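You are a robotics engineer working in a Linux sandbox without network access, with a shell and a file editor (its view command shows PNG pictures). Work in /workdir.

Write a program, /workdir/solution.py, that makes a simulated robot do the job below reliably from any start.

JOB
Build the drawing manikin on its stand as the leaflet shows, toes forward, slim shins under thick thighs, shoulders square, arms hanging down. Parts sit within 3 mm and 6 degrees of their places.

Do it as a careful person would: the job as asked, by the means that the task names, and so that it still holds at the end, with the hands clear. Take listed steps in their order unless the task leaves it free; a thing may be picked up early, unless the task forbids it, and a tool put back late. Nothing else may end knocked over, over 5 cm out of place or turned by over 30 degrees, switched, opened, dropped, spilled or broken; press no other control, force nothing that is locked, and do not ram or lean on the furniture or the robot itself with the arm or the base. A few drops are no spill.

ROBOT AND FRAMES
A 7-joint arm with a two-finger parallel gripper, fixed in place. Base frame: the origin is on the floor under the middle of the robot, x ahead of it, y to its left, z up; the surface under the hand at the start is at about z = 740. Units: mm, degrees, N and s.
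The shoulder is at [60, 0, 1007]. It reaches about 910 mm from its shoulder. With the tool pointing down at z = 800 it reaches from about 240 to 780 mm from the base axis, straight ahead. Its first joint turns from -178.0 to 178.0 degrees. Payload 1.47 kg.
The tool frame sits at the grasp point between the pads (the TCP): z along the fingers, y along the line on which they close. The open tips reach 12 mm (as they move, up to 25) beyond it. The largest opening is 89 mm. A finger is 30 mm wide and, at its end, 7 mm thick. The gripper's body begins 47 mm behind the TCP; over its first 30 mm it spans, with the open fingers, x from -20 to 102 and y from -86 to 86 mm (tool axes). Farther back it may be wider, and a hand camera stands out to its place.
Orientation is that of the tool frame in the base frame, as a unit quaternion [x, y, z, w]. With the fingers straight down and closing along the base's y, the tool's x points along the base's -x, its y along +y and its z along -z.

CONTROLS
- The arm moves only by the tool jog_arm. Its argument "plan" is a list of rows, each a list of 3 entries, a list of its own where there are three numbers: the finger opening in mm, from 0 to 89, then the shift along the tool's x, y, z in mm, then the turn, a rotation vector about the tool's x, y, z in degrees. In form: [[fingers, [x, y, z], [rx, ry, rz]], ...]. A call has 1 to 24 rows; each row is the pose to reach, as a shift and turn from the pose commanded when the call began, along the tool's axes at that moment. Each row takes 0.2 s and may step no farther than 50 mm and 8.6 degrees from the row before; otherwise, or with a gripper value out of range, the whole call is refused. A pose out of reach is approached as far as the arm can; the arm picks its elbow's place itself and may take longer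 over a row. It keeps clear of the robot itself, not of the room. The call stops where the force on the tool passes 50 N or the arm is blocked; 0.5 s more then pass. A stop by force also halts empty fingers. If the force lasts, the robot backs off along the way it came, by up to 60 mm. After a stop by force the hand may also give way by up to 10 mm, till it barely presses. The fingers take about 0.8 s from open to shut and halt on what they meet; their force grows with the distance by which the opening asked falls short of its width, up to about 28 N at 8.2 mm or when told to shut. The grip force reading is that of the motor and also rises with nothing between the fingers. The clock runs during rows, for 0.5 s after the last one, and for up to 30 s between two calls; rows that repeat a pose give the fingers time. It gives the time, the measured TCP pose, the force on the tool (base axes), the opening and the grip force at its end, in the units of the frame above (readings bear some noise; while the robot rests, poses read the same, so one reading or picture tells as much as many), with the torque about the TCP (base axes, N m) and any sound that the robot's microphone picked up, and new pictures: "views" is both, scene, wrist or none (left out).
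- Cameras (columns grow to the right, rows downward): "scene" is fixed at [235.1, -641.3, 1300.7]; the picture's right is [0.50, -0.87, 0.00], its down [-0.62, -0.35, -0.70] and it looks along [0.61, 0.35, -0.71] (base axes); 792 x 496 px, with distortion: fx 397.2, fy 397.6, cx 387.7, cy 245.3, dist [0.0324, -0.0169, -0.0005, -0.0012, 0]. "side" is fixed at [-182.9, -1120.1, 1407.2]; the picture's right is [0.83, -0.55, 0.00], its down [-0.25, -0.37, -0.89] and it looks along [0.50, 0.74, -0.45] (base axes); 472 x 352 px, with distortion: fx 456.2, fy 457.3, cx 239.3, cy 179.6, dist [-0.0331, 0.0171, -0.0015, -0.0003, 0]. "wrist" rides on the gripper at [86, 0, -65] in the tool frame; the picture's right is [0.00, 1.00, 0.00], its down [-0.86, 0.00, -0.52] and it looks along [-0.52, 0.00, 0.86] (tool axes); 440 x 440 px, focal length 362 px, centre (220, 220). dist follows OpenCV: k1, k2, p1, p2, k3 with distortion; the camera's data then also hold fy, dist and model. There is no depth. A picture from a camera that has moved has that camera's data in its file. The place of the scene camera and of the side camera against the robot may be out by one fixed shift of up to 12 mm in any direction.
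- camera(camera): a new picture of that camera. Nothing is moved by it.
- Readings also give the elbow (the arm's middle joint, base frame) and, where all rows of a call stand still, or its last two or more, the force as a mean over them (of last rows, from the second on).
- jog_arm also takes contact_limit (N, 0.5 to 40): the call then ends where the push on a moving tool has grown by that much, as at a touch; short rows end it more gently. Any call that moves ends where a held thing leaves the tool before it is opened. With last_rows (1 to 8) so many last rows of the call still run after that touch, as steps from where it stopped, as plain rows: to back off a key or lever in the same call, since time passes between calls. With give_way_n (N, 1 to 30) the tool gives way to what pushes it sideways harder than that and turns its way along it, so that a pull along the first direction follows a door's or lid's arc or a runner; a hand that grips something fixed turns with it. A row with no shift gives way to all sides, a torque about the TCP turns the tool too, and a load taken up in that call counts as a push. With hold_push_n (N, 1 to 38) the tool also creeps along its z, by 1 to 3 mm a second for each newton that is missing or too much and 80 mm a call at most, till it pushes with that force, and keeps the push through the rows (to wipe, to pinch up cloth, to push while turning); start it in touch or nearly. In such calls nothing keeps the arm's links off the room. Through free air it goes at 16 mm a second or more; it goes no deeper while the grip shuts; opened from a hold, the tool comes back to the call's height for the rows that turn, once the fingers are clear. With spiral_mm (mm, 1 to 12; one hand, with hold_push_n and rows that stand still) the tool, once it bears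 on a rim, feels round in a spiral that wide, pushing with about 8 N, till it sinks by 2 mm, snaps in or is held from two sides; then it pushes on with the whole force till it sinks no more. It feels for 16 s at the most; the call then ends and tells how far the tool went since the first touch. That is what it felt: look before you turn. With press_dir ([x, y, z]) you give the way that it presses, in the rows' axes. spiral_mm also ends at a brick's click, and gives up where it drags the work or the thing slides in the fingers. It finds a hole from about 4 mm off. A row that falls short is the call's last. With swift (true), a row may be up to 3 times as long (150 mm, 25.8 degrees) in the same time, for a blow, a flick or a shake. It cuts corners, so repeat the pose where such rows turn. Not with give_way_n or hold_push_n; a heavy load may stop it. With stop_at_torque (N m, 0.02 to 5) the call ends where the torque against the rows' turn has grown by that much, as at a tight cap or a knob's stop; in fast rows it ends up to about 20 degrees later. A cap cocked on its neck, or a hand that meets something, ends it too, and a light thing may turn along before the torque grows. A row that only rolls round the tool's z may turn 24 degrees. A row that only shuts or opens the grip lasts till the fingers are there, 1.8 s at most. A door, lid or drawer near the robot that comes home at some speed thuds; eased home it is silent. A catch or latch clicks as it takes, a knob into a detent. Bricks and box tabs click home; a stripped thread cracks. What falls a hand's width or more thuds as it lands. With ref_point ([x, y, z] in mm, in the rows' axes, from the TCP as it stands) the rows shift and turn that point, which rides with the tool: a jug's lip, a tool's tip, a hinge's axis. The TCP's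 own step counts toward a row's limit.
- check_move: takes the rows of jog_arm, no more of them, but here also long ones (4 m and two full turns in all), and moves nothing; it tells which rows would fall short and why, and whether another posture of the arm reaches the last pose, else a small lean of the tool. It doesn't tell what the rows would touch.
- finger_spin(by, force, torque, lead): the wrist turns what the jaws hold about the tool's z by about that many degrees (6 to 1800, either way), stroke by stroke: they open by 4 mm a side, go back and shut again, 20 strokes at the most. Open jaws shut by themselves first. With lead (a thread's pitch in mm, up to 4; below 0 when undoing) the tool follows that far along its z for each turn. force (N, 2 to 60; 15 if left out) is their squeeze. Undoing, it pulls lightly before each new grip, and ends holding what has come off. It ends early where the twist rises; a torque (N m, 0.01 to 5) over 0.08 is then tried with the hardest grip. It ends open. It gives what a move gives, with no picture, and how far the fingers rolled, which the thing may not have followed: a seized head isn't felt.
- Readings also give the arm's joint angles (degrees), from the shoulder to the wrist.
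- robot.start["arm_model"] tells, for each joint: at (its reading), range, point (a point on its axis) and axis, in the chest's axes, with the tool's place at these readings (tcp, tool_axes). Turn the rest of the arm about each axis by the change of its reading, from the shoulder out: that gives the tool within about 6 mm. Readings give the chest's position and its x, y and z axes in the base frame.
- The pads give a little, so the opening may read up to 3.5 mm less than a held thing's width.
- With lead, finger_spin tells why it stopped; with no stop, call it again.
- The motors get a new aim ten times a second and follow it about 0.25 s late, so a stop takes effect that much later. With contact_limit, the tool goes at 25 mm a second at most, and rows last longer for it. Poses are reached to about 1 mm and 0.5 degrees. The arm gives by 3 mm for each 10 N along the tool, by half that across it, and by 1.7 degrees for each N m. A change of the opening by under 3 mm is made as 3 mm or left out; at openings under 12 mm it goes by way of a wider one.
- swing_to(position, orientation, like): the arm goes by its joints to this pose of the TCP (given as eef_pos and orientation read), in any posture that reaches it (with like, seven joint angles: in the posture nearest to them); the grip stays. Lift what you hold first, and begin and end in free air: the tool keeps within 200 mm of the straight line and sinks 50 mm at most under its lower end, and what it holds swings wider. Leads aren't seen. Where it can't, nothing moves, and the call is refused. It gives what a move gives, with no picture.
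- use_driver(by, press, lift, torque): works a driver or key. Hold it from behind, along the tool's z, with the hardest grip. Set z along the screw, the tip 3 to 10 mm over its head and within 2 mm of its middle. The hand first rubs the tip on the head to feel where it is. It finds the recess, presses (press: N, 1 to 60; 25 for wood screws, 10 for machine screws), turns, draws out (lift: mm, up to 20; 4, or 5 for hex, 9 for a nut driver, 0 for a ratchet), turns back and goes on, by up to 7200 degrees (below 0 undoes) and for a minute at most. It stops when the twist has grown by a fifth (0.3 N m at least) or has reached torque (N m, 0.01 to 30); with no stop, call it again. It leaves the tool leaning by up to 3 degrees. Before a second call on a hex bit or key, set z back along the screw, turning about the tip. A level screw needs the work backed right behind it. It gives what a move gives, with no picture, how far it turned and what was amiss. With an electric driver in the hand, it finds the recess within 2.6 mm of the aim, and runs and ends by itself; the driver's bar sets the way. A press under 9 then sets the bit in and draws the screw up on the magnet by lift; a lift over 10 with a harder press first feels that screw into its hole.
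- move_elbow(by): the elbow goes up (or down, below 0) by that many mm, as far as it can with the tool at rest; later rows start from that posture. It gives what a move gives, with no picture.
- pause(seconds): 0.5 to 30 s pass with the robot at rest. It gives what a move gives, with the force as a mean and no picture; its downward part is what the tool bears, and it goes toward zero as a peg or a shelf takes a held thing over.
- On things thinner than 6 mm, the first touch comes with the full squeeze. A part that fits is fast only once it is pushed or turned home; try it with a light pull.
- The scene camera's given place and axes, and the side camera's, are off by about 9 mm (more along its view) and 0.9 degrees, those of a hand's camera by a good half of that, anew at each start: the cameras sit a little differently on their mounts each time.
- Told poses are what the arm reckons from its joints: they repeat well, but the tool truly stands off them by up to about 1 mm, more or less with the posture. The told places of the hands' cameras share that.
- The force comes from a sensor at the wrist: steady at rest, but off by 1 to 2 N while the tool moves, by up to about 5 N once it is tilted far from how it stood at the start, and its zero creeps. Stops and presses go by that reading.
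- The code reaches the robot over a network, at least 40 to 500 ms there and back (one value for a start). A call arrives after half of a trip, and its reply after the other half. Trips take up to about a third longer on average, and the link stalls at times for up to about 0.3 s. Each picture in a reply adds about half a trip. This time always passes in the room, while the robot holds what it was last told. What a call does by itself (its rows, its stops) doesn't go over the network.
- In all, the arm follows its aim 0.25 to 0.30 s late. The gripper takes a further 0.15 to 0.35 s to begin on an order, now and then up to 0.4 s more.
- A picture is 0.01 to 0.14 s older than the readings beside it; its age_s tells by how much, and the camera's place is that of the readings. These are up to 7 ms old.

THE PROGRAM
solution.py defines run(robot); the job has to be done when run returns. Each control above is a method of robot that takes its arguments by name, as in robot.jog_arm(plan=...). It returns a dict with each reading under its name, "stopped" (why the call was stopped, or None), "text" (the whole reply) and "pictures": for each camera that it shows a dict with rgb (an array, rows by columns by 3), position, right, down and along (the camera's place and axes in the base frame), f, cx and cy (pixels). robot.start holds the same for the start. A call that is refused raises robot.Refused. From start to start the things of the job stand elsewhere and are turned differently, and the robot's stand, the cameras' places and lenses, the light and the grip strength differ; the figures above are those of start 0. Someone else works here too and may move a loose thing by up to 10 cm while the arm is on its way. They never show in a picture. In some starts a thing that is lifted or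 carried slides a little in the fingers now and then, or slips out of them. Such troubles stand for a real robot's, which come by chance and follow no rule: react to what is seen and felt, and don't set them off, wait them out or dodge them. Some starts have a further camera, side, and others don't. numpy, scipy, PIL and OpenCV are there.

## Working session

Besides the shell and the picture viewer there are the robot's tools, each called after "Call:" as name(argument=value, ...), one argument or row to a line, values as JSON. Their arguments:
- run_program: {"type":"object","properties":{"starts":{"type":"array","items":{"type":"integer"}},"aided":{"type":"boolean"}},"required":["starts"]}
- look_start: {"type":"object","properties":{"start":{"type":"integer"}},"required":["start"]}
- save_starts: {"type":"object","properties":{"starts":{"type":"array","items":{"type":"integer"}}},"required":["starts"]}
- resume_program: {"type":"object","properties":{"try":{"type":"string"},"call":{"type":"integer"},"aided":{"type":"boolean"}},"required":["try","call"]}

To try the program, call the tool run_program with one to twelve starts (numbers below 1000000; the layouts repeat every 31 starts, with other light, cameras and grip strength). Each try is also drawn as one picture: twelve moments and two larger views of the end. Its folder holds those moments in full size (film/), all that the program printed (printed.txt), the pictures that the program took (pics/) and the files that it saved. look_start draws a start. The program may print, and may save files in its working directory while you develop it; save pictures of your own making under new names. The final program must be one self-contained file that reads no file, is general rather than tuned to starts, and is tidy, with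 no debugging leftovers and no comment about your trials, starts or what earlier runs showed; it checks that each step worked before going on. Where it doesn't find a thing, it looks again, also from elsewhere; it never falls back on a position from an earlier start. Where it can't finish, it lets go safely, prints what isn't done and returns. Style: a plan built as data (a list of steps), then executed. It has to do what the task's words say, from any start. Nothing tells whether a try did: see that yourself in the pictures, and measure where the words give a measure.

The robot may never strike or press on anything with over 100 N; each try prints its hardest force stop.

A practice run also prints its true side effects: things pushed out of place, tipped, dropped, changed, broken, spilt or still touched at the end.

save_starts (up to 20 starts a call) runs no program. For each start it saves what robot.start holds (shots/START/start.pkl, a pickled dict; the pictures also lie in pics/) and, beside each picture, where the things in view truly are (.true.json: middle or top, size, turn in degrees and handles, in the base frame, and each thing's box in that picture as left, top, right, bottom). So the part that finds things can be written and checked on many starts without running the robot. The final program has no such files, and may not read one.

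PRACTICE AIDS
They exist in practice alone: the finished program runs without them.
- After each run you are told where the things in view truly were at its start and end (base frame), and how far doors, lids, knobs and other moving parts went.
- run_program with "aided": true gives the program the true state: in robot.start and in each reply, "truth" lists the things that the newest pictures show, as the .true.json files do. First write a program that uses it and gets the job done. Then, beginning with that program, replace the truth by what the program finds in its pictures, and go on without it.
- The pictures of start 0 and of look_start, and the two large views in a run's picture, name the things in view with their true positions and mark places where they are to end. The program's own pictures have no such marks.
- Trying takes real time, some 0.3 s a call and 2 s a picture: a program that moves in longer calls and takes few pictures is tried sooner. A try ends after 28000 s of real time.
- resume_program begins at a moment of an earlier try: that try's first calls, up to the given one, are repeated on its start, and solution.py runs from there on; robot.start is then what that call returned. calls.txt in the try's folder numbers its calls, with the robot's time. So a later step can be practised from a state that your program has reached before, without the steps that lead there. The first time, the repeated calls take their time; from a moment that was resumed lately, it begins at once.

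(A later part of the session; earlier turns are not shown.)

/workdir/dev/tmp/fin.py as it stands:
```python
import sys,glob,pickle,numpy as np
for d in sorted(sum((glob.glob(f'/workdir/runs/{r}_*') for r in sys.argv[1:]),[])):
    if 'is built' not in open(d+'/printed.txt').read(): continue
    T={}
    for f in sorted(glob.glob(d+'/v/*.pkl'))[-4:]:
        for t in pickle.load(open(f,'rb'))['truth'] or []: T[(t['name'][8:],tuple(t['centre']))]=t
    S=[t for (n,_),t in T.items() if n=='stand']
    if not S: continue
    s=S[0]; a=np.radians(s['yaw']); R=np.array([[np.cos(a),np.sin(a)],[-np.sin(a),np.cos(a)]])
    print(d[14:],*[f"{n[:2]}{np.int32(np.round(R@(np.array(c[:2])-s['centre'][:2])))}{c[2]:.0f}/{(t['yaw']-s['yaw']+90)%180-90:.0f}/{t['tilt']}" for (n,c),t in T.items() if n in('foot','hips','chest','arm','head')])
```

Call:
run_program(
  starts=[131,137,142,143,144,145,146,147,148,149,150,151],
  aided=true,
)

```text
start 131: the program ran to its end; ended at 920 s after 596 calls; force stops 0; side effects: none; picture: runs/049_start131/film.png
truly, at the start (base frame, mm): manikin stand middle [361.0, 265.0, 774.0], turned 139.0 degrees; manikin foot middle [9.0, 505.0, 757.0], turned 92.0 degrees; manikin shin middle [297.0, 195.0, 791.0], turned 5.0 degrees; manikin thigh middle [357.0, 465.0, 795.0], turned -144.0 degrees; manikin foot middle [446.0, 155.0, 757.0], turned 93.0 degrees; manikin shin middle [444.0, 50.0, 791.0], turned -112.0 degrees; manikin thigh middle [715.0, 198.0, 795.0], turned 48.0 degrees; manikin hips middle [134.0, 501.0, 783.0], turned -105.0 degrees; manikin waist ball middle [295.0, 391.0, 759.0], turned -156.0 degrees; manikin chest middle [539.0, 119.0, 787.0], turned 83.0 degrees; manikin head middle [750.0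, 116.0, 775.0], turned -138.0 degrees; manikin arm middle [92.0, 588.0, 757.0], turned 137.0 degrees; manikin arm middle [653.0, 56.0, 757.0], turned -43.0 degrees
truly, at the end (base frame, mm): manikin stand middle [362.0, 265.0, 774.0], turned -146.0 degrees; manikin foot middle [386.0, 266.0, 777.0], turned 34.0 degrees; manikin shin middle [346.0, 254.0, 827.0], turned -37.0 degrees; manikin thigh middle [379.0, 276.0, 901.0], turned -48.0 degrees; manikin foot middle [353.0, 244.0, 777.0], turned 35.0 degrees; manikin shin middle [379.0, 276.0, 827.0], turned 66.0 degrees; manikin thigh middle [346.0, 254.0, 901.0], turned 177.0 degrees; manikin hips middle [362.0, 265.0, 967.0], turned -145.0 degrees; manikin waist ball middle [363.0, 265.0, 977.0], turned 61.0 degrees; manikin chest middle [362.0, 265.0, 1025.0], turned -146.0 degrees; manikin head middle [363.0, 265.0, 1075.0], turned -17.0 degrees; manikin arm middle [389.0, 283.0, 975.0], turned 34.0 degrees; manikin arm middle [336.0, 247.0, 975.0], turned -147.0 degrees; manikin leaflet middle [647.0, 478.0, 873.0], turned -45.0 degrees; manikin work board middle [371.0, 321.0, 750.0], turned -43.0 degrees
right foot: the fingers missed the foot
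The manikin is built.

start 137: the program ran to its end; ended at 1405 s after 807 calls; force stops 0; side effects: none; picture: runs/049_start137/film.png
truly, at the start (base frame, mm): manikin stand middle [528.0, 444.0, 774.0], turned -45.0 degrees; manikin foot middle [300.0, 612.0, 757.0], turned -152.0 degrees; manikin shin middle [417.0, 356.0, 791.0], turned 6.0 degrees; manikin thigh middle [517.0, 315.0, 795.0], turned 158.0 degrees; manikin foot middle [413.0, 519.0, 757.0], turned -145.0 degrees; manikin shin middle [595.0, 511.0, 791.0], turned 90.0 degrees; manikin thigh middle [575.0, 352.0, 795.0], turned 169.0 degrees; manikin hips middle [233.0, 512.0, 783.0], turned -5.0 degrees; manikin waist ball middle [271.0, 416.0, 759.0], turned 173.0 degrees; manikin chest middle [643.0, 398.0, 787.0], turned -62.0 degrees; manikin head middle [520.0, 179.0, 775.0], turned 166.0 degrees; manikin arm middle [226.0, 689.0, 757.0], turned 135.0 degrees; manikin arm middle [769.0, 138.0, 757.0], turned -45.0 degrees
truly, at the end (base frame, mm): manikin stand middle [528.0, 444.0, 774.0], turned -89.0 degrees; manikin foot middle [517.0, 424.0, 777.0], turned -89.0 degrees; manikin shin middle [529.0, 424.0, 827.0], turned 79.0 degrees; manikin thigh middle [529.0, 423.0, 901.0], turned 47.0 degrees; manikin foot middle [516.0, 464.0, 777.0], turned -90.0 degrees; manikin shin middle [528.0, 464.0, 827.0], turned 155.0 degrees; manikin thigh middle [528.0, 463.0, 901.0], turned 141.0 degrees; manikin hips middle [529.0, 443.0, 967.0], turned -89.0 degrees; manikin waist ball middle [529.0, 443.0, 977.0], turned -121.0 degrees; manikin chest middle [529.0, 443.0, 1025.0], turned -89.0 degrees; manikin head middle [529.0, 443.0, 1075.0], turned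 163.0 degrees; manikin arm middle [529.0, 475.0, 975.0], turned 89.0 degrees; manikin arm middle [529.0, 410.0, 975.0], turned -88.0 degrees; manikin work board middle [496.0, 412.0, 750.0], turned -45.0 degrees
right arm: the right arm does not go home
The manikin is built.

start 142: the program ran to its end; ended at 1531 s after 912 calls; force stops 0; side effects: none; picture: runs/049_start142/film.png
truly, at the start (base frame, mm): manikin stand middle [309.0, 257.0, 774.0], turned -128.0 degrees; manikin foot middle [267.0, 437.0, 757.0], turned 32.0 degrees; manikin shin middle [325.0, 575.0, 791.0], turned 18.0 degrees; manikin thigh middle [374.0, 341.0, 795.0], turned -69.0 degrees; manikin foot middle [561.0, 325.0, 757.0], turned 47.0 degrees; manikin shin middle [569.0, 113.0, 791.0], turned 22.0 degrees; manikin thigh middle [674.0, 31.0, 795.0], turned 79.0 degrees; manikin hips middle [274.0, 600.0, 783.0], turned -136.0 degrees; manikin waist ball middle [117.0, 406.0, 759.0], turned 149.0 degrees; manikin chest middle [538.0, 213.0, 787.0], turned -155.0 degrees; manikin head middle [335.0, 132.0, 775.0], turned -140.0 degrees; manikin arm middle [157.0, 521.0, 757.0], turned 137.0 degrees; manikin arm middle [719.0, -11.0, 757.0], turned -43.0 degrees
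truly, at the end (base frame, mm): manikin stand middle [309.0, 257.0, 774.0], turned -127.0 degrees; manikin foot middle [287.0, 248.0, 777.0], turned -127.0 degrees; manikin shin middle [321.0, 273.0, 827.0], turned -20.0 degrees; manikin thigh middle [321.0, 273.0, 901.0], turned -58.0 degrees; manikin foot middle [312.0, 280.0, 777.0], turned -127.0 degrees; manikin shin middle [297.0, 241.0, 827.0], turned -79.0 degrees; manikin thigh middle [297.0, 241.0, 901.0], turned -19.0 degrees; manikin hips middle [309.0, 257.0, 967.0], turned -126.0 degrees; manikin waist ball middle [309.0, 257.0, 977.0], turned -5.0 degrees; manikin chest middle [309.0, 257.0, 1025.0], turned -127.0 degrees; manikin head middle [309.0, 257.0, 1075.0], turned -125.0 degrees; manikin arm middle [290.0, 231.0, 975.0], turned -126.0 degrees; manikin arm middle [328.0, 282.0, 975.0], turned 53.0 degrees; manikin work board middle [437.0, 254.0, 750.0], turned -43.0 degrees; manikin leaflet middle [639.0, 508.0, 873.0], turned -46.0 degrees
left foot: the foot slipped in the fingers
left foot: the fingers missed the foot
left foot: the foot slipped in the fingers
right foot: the foot slipped in the fingers
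right shin: the shin slipped in the fingers
left thigh: the thigh slipped in the fingers
The manikin is built.

start 143: the program ran to its end; ended at 1038 s after 510 calls; force stops 0; side effects: none; picture: runs/049_start143/film.png
truly, at the start (base frame, mm): manikin stand middle [426.0, 229.0, 774.0], turned 60.0 degrees; manikin foot middle [142.0, 467.0, 757.0], turned -115.0 degrees; manikin shin middle [631.0, 310.0, 791.0], turned -82.0 degrees; manikin thigh middle [473.0, 333.0, 795.0], turned -121.0 degrees; manikin foot middle [674.0, -32.0, 757.0], turned 123.0 degrees; manikin shin middle [568.0, 92.0, 791.0], turned 11.0 degrees; manikin thigh middle [550.0, 270.0, 795.0], turned -95.0 degrees; manikin hips middle [232.0, 330.0, 783.0], turned -160.0 degrees; manikin waist ball middle [377.0, 535.0, 759.0], turned -111.0 degrees; manikin chest middle [706.0, 228.0, 787.0], turned 162.0 degrees; manikin head middle [672.0, 63.0, 775.0], turned 157.0 degrees; manikin arm middle [227.0, 535.0, 757.0], turned 135.0 degrees; manikin arm middle [775.0, -10.0, 757.0], turned -45.0 degrees; manikin work board middle [500.0, 261.0, 750.0], turned -45.0 degrees
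truly, at the end (base frame, mm): manikin stand middle [425.0, 228.0, 774.0], turned 35.0 degrees; manikin foot middle [435.0, 250.0, 777.0], turned -145.0 degrees; manikin shin middle [409.0, 217.0, 827.0], turned 70.0 degrees; manikin thigh middle [441.0, 240.0, 901.0], turned -163.0 degrees; manikin foot middle [402.0, 227.0, 777.0], turned -145.0 degrees; manikin shin middle [442.0, 240.0, 827.0], turned -101.0 degrees; manikin thigh middle [409.0, 217.0, 901.0], turned -71.0 degrees; manikin hips middle [425.0, 228.0, 967.0], turned -144.0 degrees; manikin waist ball middle [425.0, 228.0, 977.0], turned 134.0 degrees; manikin chest middle [425.0, 228.0, 1025.0], turned 36.0 degrees; manikin head middle [425.0, 228.0, 1075.0], turned 113.0 degrees; manikin arm middle [399.0, 210.0, 975.0], turned -144.0 degrees; manikin arm middle [451.0, 246.0, 975.0], turned 36.0 degrees; manikin work board middle [500.0, 261.0, 750.0], turned -45.0 degrees
The manikin is built.

start 144: the program ran to its end; ended at 1005 s after 554 calls; force stops 0; side effects: none; picture: runs/049_start144/film.png
truly, at the start (base frame, mm): manikin stand middle [351.0, 386.0, 774.0], turned 147.0 degrees; manikin foot middle [614.0, 400.0, 757.0], turned -140.0 degrees; manikin shin middle [531.0, 360.0, 791.0], turned 69.0 degrees; manikin thigh middle [372.0, 553.0, 795.0], turned 150.0 degrees; manikin foot middle [456.0, 325.0, 757.0], turned 71.0 degrees; manikin shin middle [777.0, 327.0, 791.0], turned 168.0 degrees; manikin thigh middle [551.0, 203.0, 795.0], turned 75.0 degrees; manikin hips middle [258.0, 470.0, 783.0], turned -25.0 degrees; manikin waist ball middle [443.0, 541.0, 759.0], turned 171.0 degrees; manikin chest middle [622.0, 265.0, 787.0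], turned -103.0 degrees; manikin head middle [656.0, 443.0, 775.0], turned -67.0 degrees; manikin arm middle [194.0, 724.0, 757.0], turned 134.0 degrees; manikin arm middle [729.0, 166.0, 757.0], turned -46.0 degrees
truly, at the end (base frame, mm): manikin stand middle [353.0, 384.0, 774.0], turned 66.0 degrees; manikin foot middle [350.0, 407.0, 777.0], turned -113.0 degrees; manikin shin middle [345.0, 366.0, 827.0], turned 64.0 degrees; manikin thigh middle [361.0, 402.0, 901.0], turned 132.0 degrees; manikin foot middle [334.0, 371.0, 777.0], turned -114.0 degrees; manikin shin middle [361.0, 402.0, 827.0], turned -7.0 degrees; manikin thigh middle [344.0, 366.0, 901.0], turned -132.0 degrees; manikin hips middle [353.0, 384.0, 967.0], turned -115.0 degrees; manikin waist ball middle [353.0, 384.0, 977.0], turned -92.0 degrees; manikin chest middle [353.0, 384.0, 1025.0], turned 65.0 degrees; manikin head middle [353.0, 384.0, 1075.0], turned -76.0 degrees; manikin arm middle [366.0, 413.0, 975.0], turned 65.0 degrees; manikin arm middle [340.0, 354.0, 975.0], turned -115.0 degrees; manikin work board middle [460.0, 444.0, 750.0], turned -46.0 degrees
The manikin is built.

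start 145: the program ran to its end; ended at 1399 s after 862 calls; force stops 0; side effects: none; picture: runs/049_start145/film.png
truly, at the start (base frame, mm): manikin stand middle [519.0, 417.0, 774.0], turned -79.0 degrees; manikin foot middle [378.0, 222.0, 755.0], turned 157.0 degrees; manikin shin middle [444.0, 259.0, 791.0], turned 165.0 degrees; manikin thigh middle [598.0, 301.0, 795.0], turned -142.0 degrees; manikin foot middle [745.0, 287.0, 757.0], turned 9.0 degrees; manikin shin middle [674.0, 195.0, 791.0], turned 79.0 degrees; manikin thigh middle [518.0, 103.0, 795.0], turned -135.0 degrees; manikin hips middle [359.0, 578.0, 783.0], turned 141.0 degrees; manikin waist ball middle [470.0, 561.0, 759.0], turned 159.0 degrees; manikin chest middle [813.0, 193.0, 787.0], turned 88.0 degrees; manikin head middle [595.0, 97.0, 775.0], turned 152.0 degrees; manikin arm middle [214.0, 625.0, 757.0], turned 135.0 degrees; manikin arm middle [761.0, 79.0, 757.0], turned -45.0 degrees; manikin work board middle [486.0, 351.0, 750.0], turned -45.0 degrees
truly, at the end (base frame, mm): manikin stand middle [457.0, 365.0, 774.0], turned -107.0 degrees; manikin foot middle [440.0, 349.0, 777.0], turned -106.0 degrees; manikin shin middle [451.0, 346.0, 827.0], turned 149.0 degrees; manikin thigh middle [451.0, 346.0, 901.0], turned -143.0 degrees; manikin foot middle [452.0, 387.0, 777.0], turned -106.0 degrees; manikin shin middle [463.0, 384.0, 827.0], turned -81.0 degrees; manikin thigh middle [463.0, 384.0, 901.0], turned -70.0 degrees; manikin hips middle [457.0, 365.0, 967.0], turned -107.0 degrees; manikin waist ball middle [457.0, 365.0, 977.0], turned 36.0 degrees; manikin chest middle [458.0, 365.0, 1025.0], turned 73.0 degrees; manikin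 head middle [458.0, 365.0, 1075.0], turned 156.0 degrees; manikin arm middle [467.0, 395.0, 975.0], turned 74.0 degrees; manikin arm middle [448.0, 334.0, 975.0], turned -105.0 degrees; manikin work board middle [486.0, 351.0, 750.0], turned -45.0 degrees
stand: the fingers missed the stand
right foot: the right foot does not go on its pin
The manikin is built.

start 146: the program ran to its end; ended at 1271 s after 775 calls; force stops 0; side effects: none; picture: runs/049_start146/film.png
truly, at the start (base frame, mm): manikin stand middle [306.0, 221.0, 774.0], turned -88.0 degrees; manikin foot middle [208.0, 500.0, 757.0], turned -12.0 degrees; manikin shin middle [482.0, 388.0, 791.0], turned -116.0 degrees; manikin thigh middle [404.0, 305.0, 795.0], turned -58.0 degrees; manikin foot middle [715.0, 14.0, 757.0], turned 139.0 degrees; manikin shin middle [477.0, 228.0, 791.0], turned 13.0 degrees; manikin thigh middle [512.0, -29.0, 795.0], turned 70.0 degrees; manikin hips middle [354.0, 413.0, 783.0], turned -161.0 degrees; manikin waist ball middle [272.0, 620.0, 759.0], turned 71.0 degrees; manikin chest middle [579.0, 112.0, 787.0], turned -139.0 degrees; manikin head middle [597.0, -49.0, 775.0], turned 72.0 degrees; manikin arm middle [119.0, 583.0, 757.0], turned 135.0 degrees; manikin arm middle [663.0, 34.0, 757.0], turned -45.0 degrees
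truly, at the end (base frame, mm): manikin stand middle [306.0, 219.0, 774.0], turned -140.0 degrees; manikin foot middle [283.0, 216.0, 777.0], turned -140.0 degrees; manikin shin middle [321.0, 232.0, 827.0], turned 20.0 degrees; manikin thigh middle [321.0, 232.0, 901.0], turned -76.0 degrees; manikin foot middle [313.0, 241.0, 777.0], turned -139.0 degrees; manikin shin middle [291.0, 206.0, 827.0], turned 126.0 degrees; manikin thigh middle [291.0, 207.0, 901.0], turned 148.0 degrees; manikin hips middle [306.0, 219.0, 967.0], turned 40.0 degrees; manikin waist ball middle [305.0, 219.0, 977.0], turned -57.0 degrees; manikin chest middle [305.0, 220.0, 1025.0], turned -139.0 degrees; manikin head middle [305.0, 220.0, 1075.0], turned -125.0 degrees; manikin arm middle [281.0, 199.0, 975.0], turned -140.0 degrees; manikin arm middle [329.0, 241.0, 975.0], turned 42.0 degrees; manikin work board middle [390.0, 308.0, 750.0], turned -45.0 degrees
hips: the hips sits badly in the fingers
hips: the hips slipped in the fingers
hips: the hips slipped in the fingers
hips: the hips slipped in the fingers
The manikin is built.

start 147: the program ran to its end; ended at 863 s after 535 calls; force stops 0; side effects: none; picture: runs/049_start147/film.png
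truly, at the start (base frame, mm): manikin stand middle [416.0, 346.0, 774.0], turned 2.0 degrees; manikin foot middle [273.0, 578.0, 757.0], turned 179.0 degrees; manikin shin middle [120.0, 404.0, 782.0], turned 12.0 degrees; manikin thigh middle [240.0, 416.0, 795.0], turned -147.0 degrees; manikin foot middle [687.0, 202.0, 757.0], turned -154.0 degrees; manikin shin middle [715.0, 283.0, 791.0], turned 105.0 degrees; manikin thigh middle [641.0, 105.0, 795.0], turned -165.0 degrees; manikin hips middle [347.0, 485.0, 783.0], turned -155.0 degrees; manikin waist ball middle [144.0, 481.0, 759.0], turned 123.0 degrees; manikin chest middle [549.0, 294.0, 787.0], turned -106.0 degrees; manikin head middle [617.0, -10.0, 775.0], turned 176.0 degrees; manikin arm middle [151.0, 631.0, 757.0], turned 135.0 degrees; manikin arm middle [695.0, 82.0, 757.0], turned -45.0 degrees; manikin work board middle [422.0, 356.0, 750.0], turned -45.0 degrees
truly, at the end (base frame, mm): manikin stand middle [415.0, 347.0, 774.0], turned 23.0 degrees; manikin foot middle [438.0, 343.0, 777.0], turned 22.0 degrees; manikin shin middle [434.0, 355.0, 827.0], turned -15.0 degrees; manikin thigh middle [434.0, 354.0, 901.0], turned 120.0 degrees; manikin foot middle [401.0, 328.0, 777.0], turned 23.0 degrees; manikin shin middle [397.0, 339.0, 827.0], turned 125.0 degrees; manikin thigh middle [397.0, 339.0, 901.0], turned -153.0 degrees; manikin hips middle [416.0, 347.0, 967.0], turned -157.0 degrees; manikin waist ball middle [416.0, 347.0, 977.0], turned 74.0 degrees; manikin chest middle [415.0, 347.0, 1025.0], turned -157.0 degrees; manikin head middle [416.0, 347.0, 1075.0], turned -113.0 degrees; manikin arm middle [386.0, 335.0, 975.0], turned -157.0 degrees; manikin arm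 middle [445.0, 359.0, 975.0], turned 23.0 degrees; manikin work board middle [422.0, 356.0, 750.0], turned -45.0 degrees
The manikin is built.

start 148: the program ran to its end; ended at 864 s after 554 calls; force stops 0; side effects: none; picture: runs/049_start148/film.png
truly, at the start (base frame, mm): manikin stand middle [425.0, 322.0, 774.0], turned 29.0 degrees; manikin foot middle [340.0, 436.0, 757.0], turned -47.0 degrees; manikin shin middle [103.0, 587.0, 782.0], turned -20.0 degrees; manikin thigh middle [69.0, 422.0, 795.0], turned 175.0 degrees; manikin foot middle [296.0, 377.0, 757.0], turned -125.0 degrees; manikin shin middle [481.0, 163.0, 791.0], turned -112.0 degrees; manikin thigh middle [789.0, 100.0, 795.0], turned -119.0 degrees; manikin hips middle [143.0, 372.0, 783.0], turned 127.0 degrees; manikin waist ball middle [301.0, 300.0, 759.0], turned 129.0 degrees; manikin chest middle [460.0, 91.0, 787.0], turned -153.0 degrees; manikin head middle [598.0, 303.0, 775.0], turned -40.0 degrees; manikin arm middle [152.0, 543.0, 757.0], turned 135.0 degrees; manikin arm middle [699.0, -4.0, 757.0], turned -45.0 degrees
truly, at the end (base frame, mm): manikin stand middle [425.0, 322.0, 774.0], turned 30.0 degrees; manikin foot middle [414.0, 302.0, 777.0], turned 29.0 degrees; manikin shin middle [442.0, 332.0, 827.0], turned 76.0 degrees; manikin thigh middle [442.0, 332.0, 901.0], turned 84.0 degrees; manikin foot middle [448.0, 322.0, 777.0], turned 29.0 degrees; manikin shin middle [407.0, 312.0, 827.0], turned -150.0 degrees; manikin thigh middle [408.0, 312.0, 901.0], turned -135.0 degrees; manikin hips middle [425.0, 322.0, 967.0], turned -149.0 degrees; manikin waist ball middle [425.0, 322.0, 977.0], turned 68.0 degrees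; manikin chest middle [425.0, 322.0, 1025.0], turned -150.0 degrees; manikin head middle [425.0, 322.0, 1075.0], turned 27.0 degrees; manikin arm middle [397.0, 306.0, 975.0], turned -150.0 degrees; manikin arm middle [453.0, 338.0, 975.0], turned 31.0 degrees; manikin work board middle [424.0, 269.0, 750.0], turned -45.0 degrees; manikin leaflet middle [648.0, 502.0, 873.0], turned -38.0 degrees
The manikin is built.

start 149: the program ran to its end; ended at 933 s after 562 calls; force stops 0; side effects: none; picture: runs/049_start149/film.png
truly, at the start (base frame, mm): manikin stand middle [218.0, 362.0, 774.0], turned 161.0 degrees; manikin foot middle [298.0, 157.0, 754.0], turned -2.0 degrees; manikin shin middle [108.0, 499.0, 791.0], turned -77.0 degrees; manikin thigh middle [385.0, 492.0, 795.0], turned -31.0 degrees; manikin foot middle [511.0, 285.0, 757.0], turned -100.0 degrees; manikin shin middle [526.0, 115.0, 791.0], turned 115.0 degrees; manikin thigh middle [526.0, 186.0, 795.0], turned -125.0 degrees; manikin hips middle [329.0, 567.0, 783.0], turned -42.0 degrees; manikin waist ball middle [377.0, 366.0, 759.0], turned 68.0 degrees; manikin chest middle [466.0, 17.0, 787.0], turned -70.0 degrees; manikin head middle [540.0, -10.0, 775.0], turned -72.0 degrees; manikin arm middle [98.0, 598.0, 757.0], turned 135.0 degrees; manikin arm middle [645.0, 52.0, 757.0], turned -45.0 degrees; manikin work board middle [371.0, 324.0, 750.0], turned -45.0 degrees; manikin leaflet middle [559.0, 574.0, 873.0], turned -41.0 degrees
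truly, at the end (base frame, mm): manikin stand middle [218.0, 363.0, 774.0], turned -124.0 degrees; manikin foot middle [217.0, 340.0, 777.0], turned 58.0 degrees; manikin shin middle [229.0, 379.0, 827.0], turned -31.0 degrees; manikin thigh middle [229.0, 380.0, 901.0], turned 103.0 degrees; manikin foot middle [239.0, 373.0, 777.0], turned 56.0 degrees; manikin shin middle [207.0, 346.0, 827.0], turned -80.0 degrees; manikin thigh middle [207.0, 346.0, 901.0], turned -94.0 degrees; manikin hips middle [218.0, 363.0, 967.0], turned 57.0 degrees; manikin waist ball middle [217.0, 363.0, 977.0], turned -34.0 degrees; manikin chest middle [218.0, 363.0, 1025.0], turned -123.0 degrees; manikin head middle [218.0, 363.0, 1075.0], turned -5.0 degrees; manikin arm middle [200.0, 337.0, 975.0], turned -123.0 degrees; manikin arm middle [235.0, 390.0, 975.0], turned 57.0 degrees; manikin work board middle [371.0, 324.0, 750.0], turned -45.0 degrees; manikin leaflet middle [559.0, 574.0, 873.0], turned -41.0 degrees
The manikin is built.

start 150: the program ran to its end; ended at 1387 s after 852 calls; force stops 0; side effects: none; picture: runs/049_start150/film.png
truly, at the start (base frame, mm): manikin stand middle [421.0, -19.0, 774.0], turned 25.0 degrees; manikin foot middle [427.0, 97.0, 757.0], turned -57.0 degrees; manikin shin middle [327.0, 315.0, 791.0], turned -108.0 degrees; manikin thigh middle [374.0, 244.0, 795.0], turned 1.0 degrees; manikin foot middle [576.0, -153.0, 757.0], turned -137.0 degrees; manikin shin middle [566.0, -80.0, 791.0], turned -82.0 degrees; manikin thigh middle [283.0, -256.0, 795.0], turned 47.0 degrees; manikin hips middle [593.0, 277.0, 783.0], turned -107.0 degrees; manikin waist ball middle [536.0, 34.0, 759.0],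 turned -157.0 degrees; manikin chest middle [472.0, -323.0, 787.0], turned 135.0 degrees; manikin head middle [426.0, -240.0, 775.0], turned -158.0 degrees; manikin arm middle [443.0, 377.0, 757.0], turned 90.0 degrees; manikin arm middle [437.0, -396.0, 757.0], turned -90.0 degrees; manikin work board middle [438.0, -10.0, 750.0], turned -90.0 degrees; manikin leaflet middle [763.0, -112.0, 873.0], turned -94.0 degrees
truly, at the end (base frame, mm): manikin stand middle [418.0, -20.0, 774.0], turned 4.0 degrees; manikin foot middle [398.0, -10.0, 777.0], turned -176.0 degrees; manikin shin middle [398.0, -22.0, 827.0], turned 124.0 degrees; manikin thigh middle [438.0, -19.0, 901.0], turned -98.0 degrees; manikin foot middle [437.0, -7.0, 777.0], turned -175.0 degrees; manikin shin middle [438.0, -19.0, 827.0], turned 145.0 degrees; manikin thigh middle [398.0, -22.0, 901.0], turned -98.0 degrees; manikin hips middle [418.0, -21.0, 967.0], turned 4.0 degrees; manikin waist ball middle [418.0, -20.0, 977.0], turned 68.0 degrees; manikin chest middle [418.0, -21.0, 1025.0], turned -176.0 degrees; manikin head middle [418.0, -21.0, 1075.0], turned 133.0 degrees; manikin arm middle [386.0, -23.0, 975.0], turned -176.0 degrees; manikin arm middle [450.0, -19.0, 975.0], turned 5.0 degrees; manikin leaflet middle [763.0, -112.0, 873.0], turned -94.0 degrees; manikin work board middle [438.0, -10.0, 750.0], turned -90.0 degrees
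right foot: the right foot binds on its pin
right arm: the arm sits badly in the fingers
The manikin is built.

start 151: the program ran to its end; ended at 925 s after 548 calls; force stops 0; side effects: none; picture: runs/049_start151/film.png
truly, at the start (base frame, mm): manikin stand middle [434.0, -73.0, 774.0], turned -107.0 degrees; manikin foot middle [536.0, 206.0, 757.0], turned 174.0 degrees; manikin shin middle [312.0, 130.0, 791.0], turned -140.0 degrees; manikin thigh middle [386.0, 42.0, 795.0], turned -94.0 degrees; manikin foot middle [367.0, -383.0, 757.0], turned -116.0 degrees; manikin shin middle [571.0, -278.0, 791.0], turned -30.0 degrees; manikin thigh middle [560.0, -51.0, 795.0], turned -119.0 degrees; manikin hips middle [468.0, 230.0, 783.0], turned -102.0 degrees; manikin waist ball middle [337.0, 66.0, 759.0], turned 121.0 degrees; manikin chest middle [561.0, -200.0, 787.0], turned -108.0 degrees; manikin head middle [403.0, -224.0, 775.0], turned -89.0 degrees; manikin arm middle [438.0, 300.0, 757.0], turned 88.0 degrees; manikin arm middle [416.0, -473.0, 757.0], turned -92.0 degrees; manikin work board middle [425.0, -86.0, 750.0], turned -92.0 degrees
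truly, at the end (base frame, mm): manikin stand middle [433.0, -73.0, 774.0], turned 174.0 degrees; manikin foot middle [414.0, -59.0, 777.0], turned 174.0 degrees; manikin shin middle [452.0, -75.0, 827.0], turned -46.0 degrees; manikin thigh middle [452.0, -75.0, 901.0], turned 123.0 degrees; manikin foot middle [454.0, -63.0, 777.0], turned 173.0 degrees; manikin shin middle [413.0, -71.0, 827.0], turned 115.0 degrees; manikin thigh middle [412.0, -70.0, 901.0], turned -8.0 degrees; manikin hips middle [432.0, -73.0, 967.0], turned 174.0 degrees; manikin waist ball middle [432.0, -72.0, 977.0], turned 8.0 degrees; manikin chest middle [432.0, -73.0, 1025.0], turned -5.0 degrees; manikin head middle [432.0, -72.0, 1075.0], turned -9.0 degrees; manikin arm middle [400.0, -70.0, 975.0], turned 174.0 degrees; manikin arm middle [464.0, -75.0, 975.0], turned -5.0 degrees; manikin leaflet middle [750.0, -108.0, 873.0], turned -91.0 degrees; manikin work board middle [425.0, -86.0, 750.0], turned -92.0 degrees
The manikin is built.
```

```bash
cd /workdir/dev; cp -r src src_049; python tmp/fin.py 049 | cut -c1-230; cd ../runs; awk '/STEP right arm/{f=1} f' 049_start137/notes.txt | grep -vE "plain|filled|final" | cut -c1-170 | head -50; tail -n 30 049_start137/stops.txt | cut -c1-150
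```

```text
049_start131 fo[-20  13]777/0/0 fo[19 12]777/1/0 hi[0 0]967/1/0 ch[0 0]1025/0/0 he[-1  1]1075/-51/0 ar[-32   0]975/0/1 ar[32  0]975/-1/1
049_start137 fo[ 20 -11]777/0/0 fo[-20 -12]777/-1/0 hi[1 1]967/0/0 ch[1 1]1025/0/0 he[1 1]1075/72/0 ar[-31   2]975/-2/1 ar[34  0]975/1/3
049_start142 fo[ 20 -12]777/0/0 fo[-20 -11]777/0/0 hi[0 0]967/1/0 ch[0 0]1025/0/0 he[0 0]1075/2/0 ar[32  0]975/1/1 ar[-31   0]975/0/1
049_start143 fo[21 12]777/0/0 fo[-19  12]777/0/0 hi[0 0]967/1/0 ch[0 0]1025/1/0 he[0 0]1075/78/0 ar[-32   0]975/1/1 ar[32  0]975/1/1
049_start144 fo[20 12]777/1/0 fo[-20  12]777/0/0 hi[0 0]967/-1/0 ch[0 0]1025/-1/0 he[0 0]1075/38/0 ar[32  0]975/-1/1 ar[-33   0]975/-1/1
049_start145 fo[ 20 -12]777/1/0 fo[-20 -11]777/1/0 hi[0 0]967/0/0 ch[0 1]1025/0/0 he[0 1]1075/83/0 ar[-32   1]975/1/1 ar[32  0]975/2/1
049_start146 fo[ 20 -12]777/0/0 fo[-20 -12]777/1/0 hi[0 0]967/0/0 ch[ 0 -1]1025/1/0 he[ 0 -1]1075/15/0 ar[32 -1]975/0/1 ar[-32  -2]975/2/1
049_start147 fo[ 20 -13]777/-1/0 fo[-20 -12]777/0/0 hi[1 0]967/0/0 ch[0 0]1025/0/0 he[1 0]1075/44/0 ar[-31   0]975/0/1 ar[32 -1]975/0/1
049_start148 fo[-20 -12]777/-1/0 fo[ 20 -11]777/-1/0 hi[0 0]967/1/0 ch[0 0]1025/0/0 he[0 0]1075/-3/0 ar[-32   0]975/0/1 ar[32  0]975/1/1
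049_start149 fo[20 12]777/2/0 fo[-20  12]777/0/0 hi[0 0]967/1/0 ch[0 0]1025/1/0 he[0 0]1075/-61/0 ar[32  0]975/1/0 ar[-32  -1]975/1/1
049_start150 fo[-19  11]777/0/0 fo[20 12]777/1/0 hi[ 0 -1]967/0/0 ch[ 0 -1]1025/0/0 he[ 0 -1]1075/-51/0 ar[-32  -1]975/0/1 ar[32 -1]975/1/1
049_start151 fo[ 20 -12]777/0/0 fo[-20 -12]777/-1/0 hi[1 0]967/0/0 ch[1 0]1025/1/0 he[ 1 -1]1075/-3/0 ar[33  0]975/0/1 ar[-31  -1]975/1/1
1718  86 STEP right arm
1737  87 take arm 133.39 66.25 [ -6.02  22.45  73.    80.18 -61.52  80.18] [0.53 0.26 0.24] 1.00 193.00
1748  87 width 16.00 [-0.25 -0.01  0.56]
1776  88 load arm [-0.19 -0.45  0.58 -4.02  0.02  0.02] 0.98 0.62 200.00
1783  89 load arm [-0.23 -0.34  0.59 -2.99  0.01  0.05] 0.98 0.65 203.00
1791  90 load arm [-0.23 -0.4   0.59 -2.84  0.03  0.09] 0.84 0.68 161.00
1791  90 sight 3 ((chest [ 1.15  0.61  0.31 -1.64 -0.15 -1.06] 0.94 163.00))
1791  90 mouth -0.48 [18.73  0.89  0.53]
1796  90 before [ 4.8   0.93 -0.65]
1848  91 gap 17.00
1870  92 load arm [-0.2  -0.42  0.61 -3.76  0.07  0.02] 0.97 0.57 194.00
1877  93 load arm [-0.26 -0.3   0.66 -2.6  -0.01  0.04] 0.99 0.59 201.00
1884  94 load arm [-0.14 -0.37  0.51 -2.54  0.2   0.08] 0.86 0.68 164.00
1885  94 sight 3 ((chest [ 0.82  0.86  0.57 -1.44 -0.22  0.02] 0.94 165.00))
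1885  94 mouth -1.88 [18.34  0.17  0.82]
1891  94 before [ 3.99 -0.43 -0.73]
1942  95 gap 13.00
2064  96 gap 3.80
2665  97 gap 3.40
3232  98 gap 3.40
3883  99 gap 3.00
3883  99 TROUBLE the right arm does not go home
3883  99 STEP free hand
3903 100 load arm [-0.24 -0.16  0.84 -1.56  0.06  0.07] 0.83 0.62 150.00
3939 100 STEP overview
4053 114 stock [ 3.27 -3.15  0.74  0.07 -0.34 -0.06] [497.76 411.04 749.  ] [528.33 443.58 749.    -0.    -0.   -88.57] () (stand left foot right foot left shin right shi
4053 114 STEP stand
4053 114 STEP upright
4053 114 STEP right arm
4124 115 take arm 69.34 27.50 [  0.    21.49  73.    69.28 -69.28  69.28] [ 0.25 -0.15  0.13] 1.00 196.00
4143 115 width 16.40 [-0.18 -0.13  0.19]
4184 116 load arm [-0.09 -0.16  0.19 -3.3   0.08 -0.03] 0.99 0.64 195.00
4195 117 load arm [-0.04 -0.15  0.19 -3.39  0.16 -0.05] 0.99 0.55 190.00
4207 118 load arm [-0.02 -0.13  0.19 -2.46  0.31  0.02] 0.96 0.64 187.00
4208 118 sight 3 ((chest [ 0.41 -0.5   0.19 -0.93 -0.12 -2.08] 0.88 136.00))
4208 118 mouth -0.50 [18.01 -1.37  0.41]
4218 118 before [ 5.04 -0.21 -0.44]
4273 119 gap 13.00
4429 120 gap 0.20
4489 121 after right arm [-2.92  8.47 -0.4   4.08  2.33 -1.5 ] (3.01 4.70) 0.96 155.00
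4489 121 STEP last look
4635 125 width 16.80 [ 0.14  0.04 -0.21]
 277  15 [529. 444. 797.] 46.1 [-0.3 -0.1  0.2] stopped in row 5: the force on the tool changed by as much as was asked; the commanded pose now lies o
 359  23 [538. 424. 826.] 19.6 [-0.4 -0.2 -0.2] stopped in row 9: the force on the tool changed by as much as was asked; the commanded pose now lies o
 382  23 [538. 424. 799.] 19.6 [-0.4  0.   0.6] stopped in row 23: the force on the tool changed by as much as was asked; the commanded pose now lies 
 441  28 [539. 464. 826.] 19.6 [-0.3  0.   0. ] stopped in row 10: the force on the tool changed by as much as was asked; the commanded pose now lies 
 462  28 [537. 464. 798.] 19.6 [-0.6 -0.1  0.8] stopped in row 23: the force on the tool changed by as much as was asked; the commanded pose now lies 
 549  33 [529. 424. 846.] 22.0 [-0.1 -0.2  0.5] stopped in row 11: the force on the tool changed by as much as was asked; the commanded pose now lies 
 628  39 [528. 460. 845.] 21.6 [-0.4  0.2  0.7] stopped in row 11: the force on the tool changed by as much as was asked; the commanded pose now lies 
 717  45 [529. 425. 921.] 28.0 [-0.5 -0.1  0.9] stopped in row 11: the force on the tool changed by as much as was asked; the commanded pose now lies 
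 798  51 [529. 464. 920.] 28.4 [-0.1  0.   0.7] stopped in row 11: the force on the tool changed by as much as was asked; the commanded pose now lies 
 912  57 [529. 445. 960.] 39.6 [-0.3 -0.1  0.4] stopped in row 11: the force on the tool changed by as much as was asked; the commanded pose now lies 
1047  63 [530. 439. 994.] 30.4 [-0.4  0.1  0.6] stopped in row 3: the force on the tool changed by as much as was asked; the commanded pose now lies o
1156  68 [ 528.  445. 1039.] 61.2 [-0.2  0.2  0.2] stopped in row 11: the force on the tool changed by as much as was asked; the commanded pose now li
1320  74 [ 527.  441. 1098.] 32.1 [0.3 0.2 0.4] stopped in row 11: the force on the tool changed by as much as was asked; the commanded pose now lies 
1423  78 [272. 609. 779.] 16.4 [-0.3 -0.2  0.4] stopped in row 16: the force on the tool changed by as much as was asked; the commanded pose now lies 
3929 100 [301. 641. 782.] 15.5 [-0.4 -0.2  0.2] stopped in row 16: the force on the tool changed by as much as was asked; the commanded pose now lies 
```

```bash
cd /workdir/runs; awk '/STEP right foot/{f=1} f' 049_start145/notes.txt | grep -vE "plain|filled|final" | cut -c1-170 | head -75
```

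```text
 598  42 STEP right foot
 619  43 take foot 164.19 130.25 [  -0.    -10.     30.58 -127.28  127.28    0.  ] [ 0.03 -0.33 -0.  ] 1.00 83.00
 627  43 width 20.40 [ 0.34 -0.16  0.52]
 648  44 load foot [ 0.15 -0.14  0.08 -0.94  0.22  2.4 ] 0.87 0.62 49.00
 653  45 load foot [ 0.28 -0.19  0.11 -0.81  0.26  2.58] 0.81 0.62 33.00
 658  46 load foot [ 0.45 -0.11 -0.04 -1.1   0.06  2.38] 0.79 0.54 37.00
 658  46 sight 3 ((stand [ 0.  0.  0. -0.  0. -0.] 0.98 923.00))
 658  46 pins [ 0.  0. 30.] 0.00
 669  46 peck [0. 0.] [ 0.17 -0.18  1.14]
 677  46 peck [0. 0.] [-0.3   0.33  0.  ]
 687  46 peck [1.5 0. ] [1.45 0.38 0.1 ]
 698  46 peck [-1.5  0. ] [-1.16 -0.32 -0.3 ]
 707  46 peck [0.75 1.3 ] [0.73 1.12 0.3 ]
 715  46 peck [-0.75 -1.3 ] [-0.52 -0.77 -0.5 ]
 724  46 peck [-0.75  1.3 ] [-1.02  1.48  0.3 ]
 735  46 peck [ 0.75 -1.3 ] [ 1.05 -1.59 -1.1 ]
 748  47 load foot [ 0.24 -0.15  0.04 -1.1   0.16  2.67] 0.87 0.62 50.00
 753  48 load foot [ 0.32 -0.21  0.1  -0.82  0.2   2.7 ] 0.81 0.62 33.00
 758  49 load foot [ 0.47 -0.13 -0.06 -1.04  0.03  2.66] 0.82 0.54 39.00
 759  49 sight 3 ((stand [0. 0. 0. 0. 0. 0.] 0.98 909.00))
 759  49 pins [ 0.  0. 30.] 0.00
 769  49 peck [0. 0.] [0.1  0.   1.26]
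 779  49 peck [0. 0.] [ 0.02  0.27 -0.1 ]
 788  49 peck [1.5 0. ] [ 1.26 -0.12  0.  ]
 797  49 peck [-1.5  0. ] [-1.24  0.35 -0.2 ]
 807  49 peck [0.75 1.3 ] [0.83 1.11 0.1 ]
 817  49 peck [-0.75 -1.3 ] [-0.58 -1.75 -1.4 ]
 828  49 peck [-0.75  1.3 ] [-1.37  1.97  0.2 ]
 838  49 peck [ 0.75 -1.3 ] [ 0.99 -1.44 -1.3 ]
 848  49 peck [2.9 0. ] [ 2.53 -0.2  -0.1 ]
 856  49 peck [-2.9  0. ] [-2.75  0.56  0.  ]
 865  49 peck [2.35 1.7 ] [2.06 1.54 0.  ]
 874  49 peck [-2.35 -1.7 ] [-2.04 -1.32 -0.6 ]
 881  49 peck [-2.35  1.7 ] [-1.91  1.31  0.1 ]
 890  49 peck [ 2.35 -1.7 ] [ 2.4  -1.68 -0.4 ]
 898  49 peck [0.9  2.76] [0.89 3.19 0.3 ]
 909  49 peck [-0.9  -2.76] [-0.97 -3.   -2.1 ]
 919  49 peck [-0.9   2.76] [-1.16  2.75  0.1 ]
 930  49 peck [ 0.9  -2.76] [ 0.18 -2.27 -2.1 ]
 942  50 load foot [ 0.38 -0.13 -0.05 -1.02  0.06  2.64] 0.91 0.54 52.00
 947  51 load foot [ 0.55 -0.15 -0.03 -0.75  0.08  2.86] 0.85 0.62 34.00
 951  52 load foot [ 0.51 -0.11 -0.1  -1.12  0.    2.47] 0.87 0.46 41.00
 952  52 sight 3 ((stand [-0.  0.  0.  0.  0.  0.] 0.97 892.00))
 952  52 pins [ 0.  0. 30.] 0.00
 961  52 peck [0. 0.] [-0.18  0.16  1.31]
 969  52 peck [0. 0.] [ 0.14 -0.52 -0.1 ]
 977  52 peck [1.5 0. ] [ 1.33  0.84 -0.2 ]
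 986  52 peck [-1.5  0. ] [-1.3  -0.18 -0.4 ]
 994  52 peck [0.75 1.3 ] [0.86 1.44 0.1 ]
1004  52 peck [-0.75 -1.3 ] [-0.62 -1.55 -1.2 ]
1013  52 peck [-0.75  1.3 ] [-0.93  1.16  0.  ]
1024  52 peck [ 0.75 -1.3 ] [ 0.69 -1.4  -1.7 ]
1033  52 peck [2.9 0. ] [2.6  0.35 0.  ]
1042  52 peck [-2.9  0. ] [-2.34 -0.15 -0.4 ]
1052  52 peck [2.35 1.7 ] [ 2.13  2.09 -0.1 ]
1062  52 peck [-2.35 -1.7 ] [-2.5  -1.85 -0.5 ]
1070  52 peck [-2.35  1.7 ] [-1.98  1.61  0.  ]
1081  52 peck [ 2.35 -1.7 ] [ 1.79 -1.63 -0.4 ]
1090  52 peck [0.9  2.76] [0.98 2.92 0.2 ]
1105  52 peck [-0.9  -2.76] [-0.72 -2.71 -5.8 ]
1109  52 seat 4 [ 2.78 -1.97 25.5  -0.06 -0.06  0.09]
1115  53 load foot [ 0.49 -0.09 -0.1  -1.07 -0.02  2.51] 0.89 0.46 48.00
1115  53 seated [ 2.78 -1.94 25.5  -0.04 -0.11  0.05]
1120  53 seat 6 [ 2.78 -1.94 25.4  -0.04 -0.11  0.05]
1126  54 load foot [ 0.49 -0.11 -0.1  -1.03 -0.01  2.61] 0.87 0.46 47.00
1126  54 seated [ 2.82 -1.94 25.5  -0.04 -0.15 -0.05]
1132  55 regrip [ 1.32  0.91 17.28 -0.01  0.02  3.04] 0.77
1136  55 width 21.10 [-0.1   0.24 -0.37]
1142  55 seat 9 [ 0.77  1.02 16.86 -0.14  0.12  2.23]
1149  56 load foot [ 0.52  0.24 -0.33 -0.42 -0.72  0.98] 0.39 0.62 6.00
1149  56 seated [ 1.84  5.46 18.04  1.25  0.73  2.25]
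1161  56 TROUBLE the right foot does not go on its pin
1161  56 STEP free hand
1169  57 load foot [ 0.32 -0.32 -0.28 -0.02 -0.65 -1.43] 0.49 0.62 15.00
1202  57 STEP overview
```

```bash
cd /workdir/runs; awk '/STEP left arm/{f=1} f' 049_start137/notes.txt | grep -E "take|gap|after|width|final (left arm|right arm|chest|head)|STEP" | cut -c1-170; cd ../dev; OMP_NUM_THREADS=1 python tmp/h13.py 049 | cut -c1-200; ls ../runs/049_start137/v | tail -1
```

```text
1356  76 STEP left arm
1374  77 take arm 196.09 57.50 [ -0.   -21.49  45.   -69.28 -69.28 -69.28] [ 0.08 -0.1   0.16] 1.00 210.00
1386  77 width 16.40 [ 0.57 -0.13 -0.4 ]
1441  80 take arm 51.93 16.25 [  6.02 -22.45  73.   -58.11 -75.73 -58.11] [-0.17  0.2   0.1 ] 1.00 180.00
1451  80 width 16.40 [-0.14  0.4  -0.  ]
1558  84 gap 11.40
1702  85 gap 0.60
1718  86 after left arm [-1.11  1.2  -0.63  0.67  0.53  0.22] (0.81 0.85) 0.93 114.00
1718  86 STEP right arm
1737  87 take arm 133.39 66.25 [ -6.02  22.45  73.    80.18 -61.52  80.18] [0.53 0.26 0.24] 1.00 193.00
1748  87 width 16.00 [-0.25 -0.01  0.56]
1848  91 gap 17.00
1942  95 gap 13.00
2064  96 gap 3.80
2665  97 gap 3.40
3232  98 gap 3.40
3883  99 gap 3.00
3883  99 STEP free hand
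3939 100 STEP overview
4053 114 STEP stand
4053 114 STEP upright
4053 114 STEP right arm
4124 115 take arm 69.34 27.50 [  0.    21.49  73.    69.28 -69.28  69.28] [ 0.25 -0.15  0.13] 1.00 196.00
4143 115 width 16.40 [-0.18 -0.13  0.19]
4273 119 gap 13.00
4429 120 gap 0.20
4489 121 after right arm [-2.92  8.47 -0.4   4.08  2.33 -1.5 ] (3.01 4.70) 0.96 155.00
4489 121 STEP last look
4529 125 final chest [-0.52  0.16 -0.53  0.11  0.19  0.62] (0.68 0.65) 0.99
4529 125 final head [-0.37 -0.1  -0.63 -0.01  0.07  0.13] (0.72 0.07) 1.00
4529 125 final left arm [-1.42 -0.22 -0.67  0.26  2.05 -0.47] (1.64 2.07) 1.00
4529 125 final right arm [-2.37  8.06 -0.79  3.56  2.07 -0.43] (3.43 4.11) 0.97
4635 125 width 16.80 [ 0.14  0.04 -0.21]
4690 129 final chest [-0.71 -0.17 -0.52  0.11  0.36 -0.19] (0.77 0.42) 1.00
4690 129 final head [ 0.   -0.39 -0.57 -0.08  0.01 -0.27] (0.67 0.08) 1.00
4690 129 final left arm [-1.37 -0.04 -0.82  0.1   2.2  -0.39] (1.83 2.21) 1.00
4690 129 final right arm [-1.8  -1.86 -0.74 -0.73  0.76 -0.37] (1.39 1.05) 0.94
049_131 | 2 | chest [ 0.08 -0.5 ] [-0. -0.] | head [ 0.6  -0.51] [ 0.83 -0.56] | left ar [-0.18 -0.49] [ 0.15 -0.21] 0.1 | right a [ 0.86 -0.11] [ 0.68 -0.35] -0.1
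049_137 | 2 | chest [0.47 0.24] [1.02 0.98] | head [0.35 0.  ] [1.02 0.98] | left ar [ 1.26 -0.11] [1.72 0.41] 0.1 | right a [0.89 0.94] [1.33 1.53] -0.7
049_142 | 2 | chest [0.82 0.36] [-0.  0.] | head [ 0.84 -0.22] [-0.  0.] | left ar [0.27 0.06] [-0.1   0.39] -0.1 | right a [0.91 0.18] [0.9  0.21] 0.1
049_143 | 1 | chest [-0.5   0.53] [0. 0.] | head [-0.49  0.66] [0. 0.] | left ar [-0.44  0.62] [-0.68 -0.49] -0.0 | right a [0.53 0.66] [0.68 0.49] -0.3
049_144 | 1 | chest [-0.26  0.74] [-0.  0.] | head [-0.52  0.93] [-0.  0.] | left ar [-0.29  1.14] [0.4  0.08] 0.5 | right a [0.49 1.06] [0.52 0.32] -0.1
049_145 | 2 | chest [-0.11  0.51] [-0.29  0.96] | head [-0.12  0.76] [-0.29  0.96] | left ar [-0.12  0.56] [-0.02  0.3 ] -0.4 | right a [0.55 1.03] [0.69 0.94] -0.6
049_146 | 1 | chest [ 0.49 -0.23] [ 0.12 -1.41] | head [ 0.58 -0.57] [ 0.12 -1.41] | left ar [ 0.04 -0.3 ] [-0.29 -0.63] -0.2 | right a [ 0.8  -1.28] [ 0.54 -2.19] 0.1
049_147 | 1 | chest [0.12 0.02] [-0. -0.] | head [0.44 0.15] [ 0.92 -0.39] | left ar [-0.16 -0.04] [ 0.   -0.66] 0.2 | right a [0.79 0.02] [0.92 0.27] 0.2
049_148 | 2 | chest [-0.2  -0.05] [-0. -0.] | head [-0.29 -0.2 ] [-0. -0.] | left ar [-0.07 -0.21] [-0.05 -0.25] 0.0 | right a [0.17 0.37] [0.05 0.25] -0.2
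049_149 | 1 | chest [-0.03  0.03] [-0. -0.] | head [0.01 0.63] [-0. -0.] | left ar [-0.28  0.32] [-0.4   0.48] -0.1 | right a [0.72 0.31] [0.69 0.9 ] -0.3
049_150 | 1 | chest [-0.14  0.33] [0.07 1.  ] | head [0.1  0.33] [0.07 1.  ] | left ar [-0.27  0.81] [-0.17  0.58] -0.0 | right a [0.46 0.12] [0.31 1.42] -0.3
049_151 | 1 | chest [ 0.32 -0.04] [0.99 0.1 ] | head [ 0.09 -0.26] [ 1.1  -0.89] | left ar [-0.02  0.33] [0.83 0.39] 0.1 | right a [ 0.92 -0.88] [ 1.26 -1.18] 0.3
chest est mean [ 0.09  0.16 -0.46] sd [0.36 0.34 0.13] true mean [0.16 0.14 0.  ] sd [0.39 0.62 0.  ] diff sd [0.4  0.56 0.13]
head est mean [ 0.13  0.14 -0.57] sd [0.42 0.49 0.13] true mean [ 0.31 -0.03 -0.5 ] sd [0.47 0.71 0.  ] diff sd [0.49 0.6  0.13]
left arm est mean [-0.02  0.22 -0.66] sd [0.42 0.47 0.13] true mean [ 0.12  0.03 -0.55] sd [0.61 0.44 0.  ] diff sd [0.37 0.5  0.13]
right arm est mean [ 0.67  0.2  -0.65] sd [0.22 0.69 0.11] true mean [ 0.71  0.22 -0.55] sd [0.34 1.01 0.  ] diff sd [0.2  0.58 0.11]
129.pkl
```

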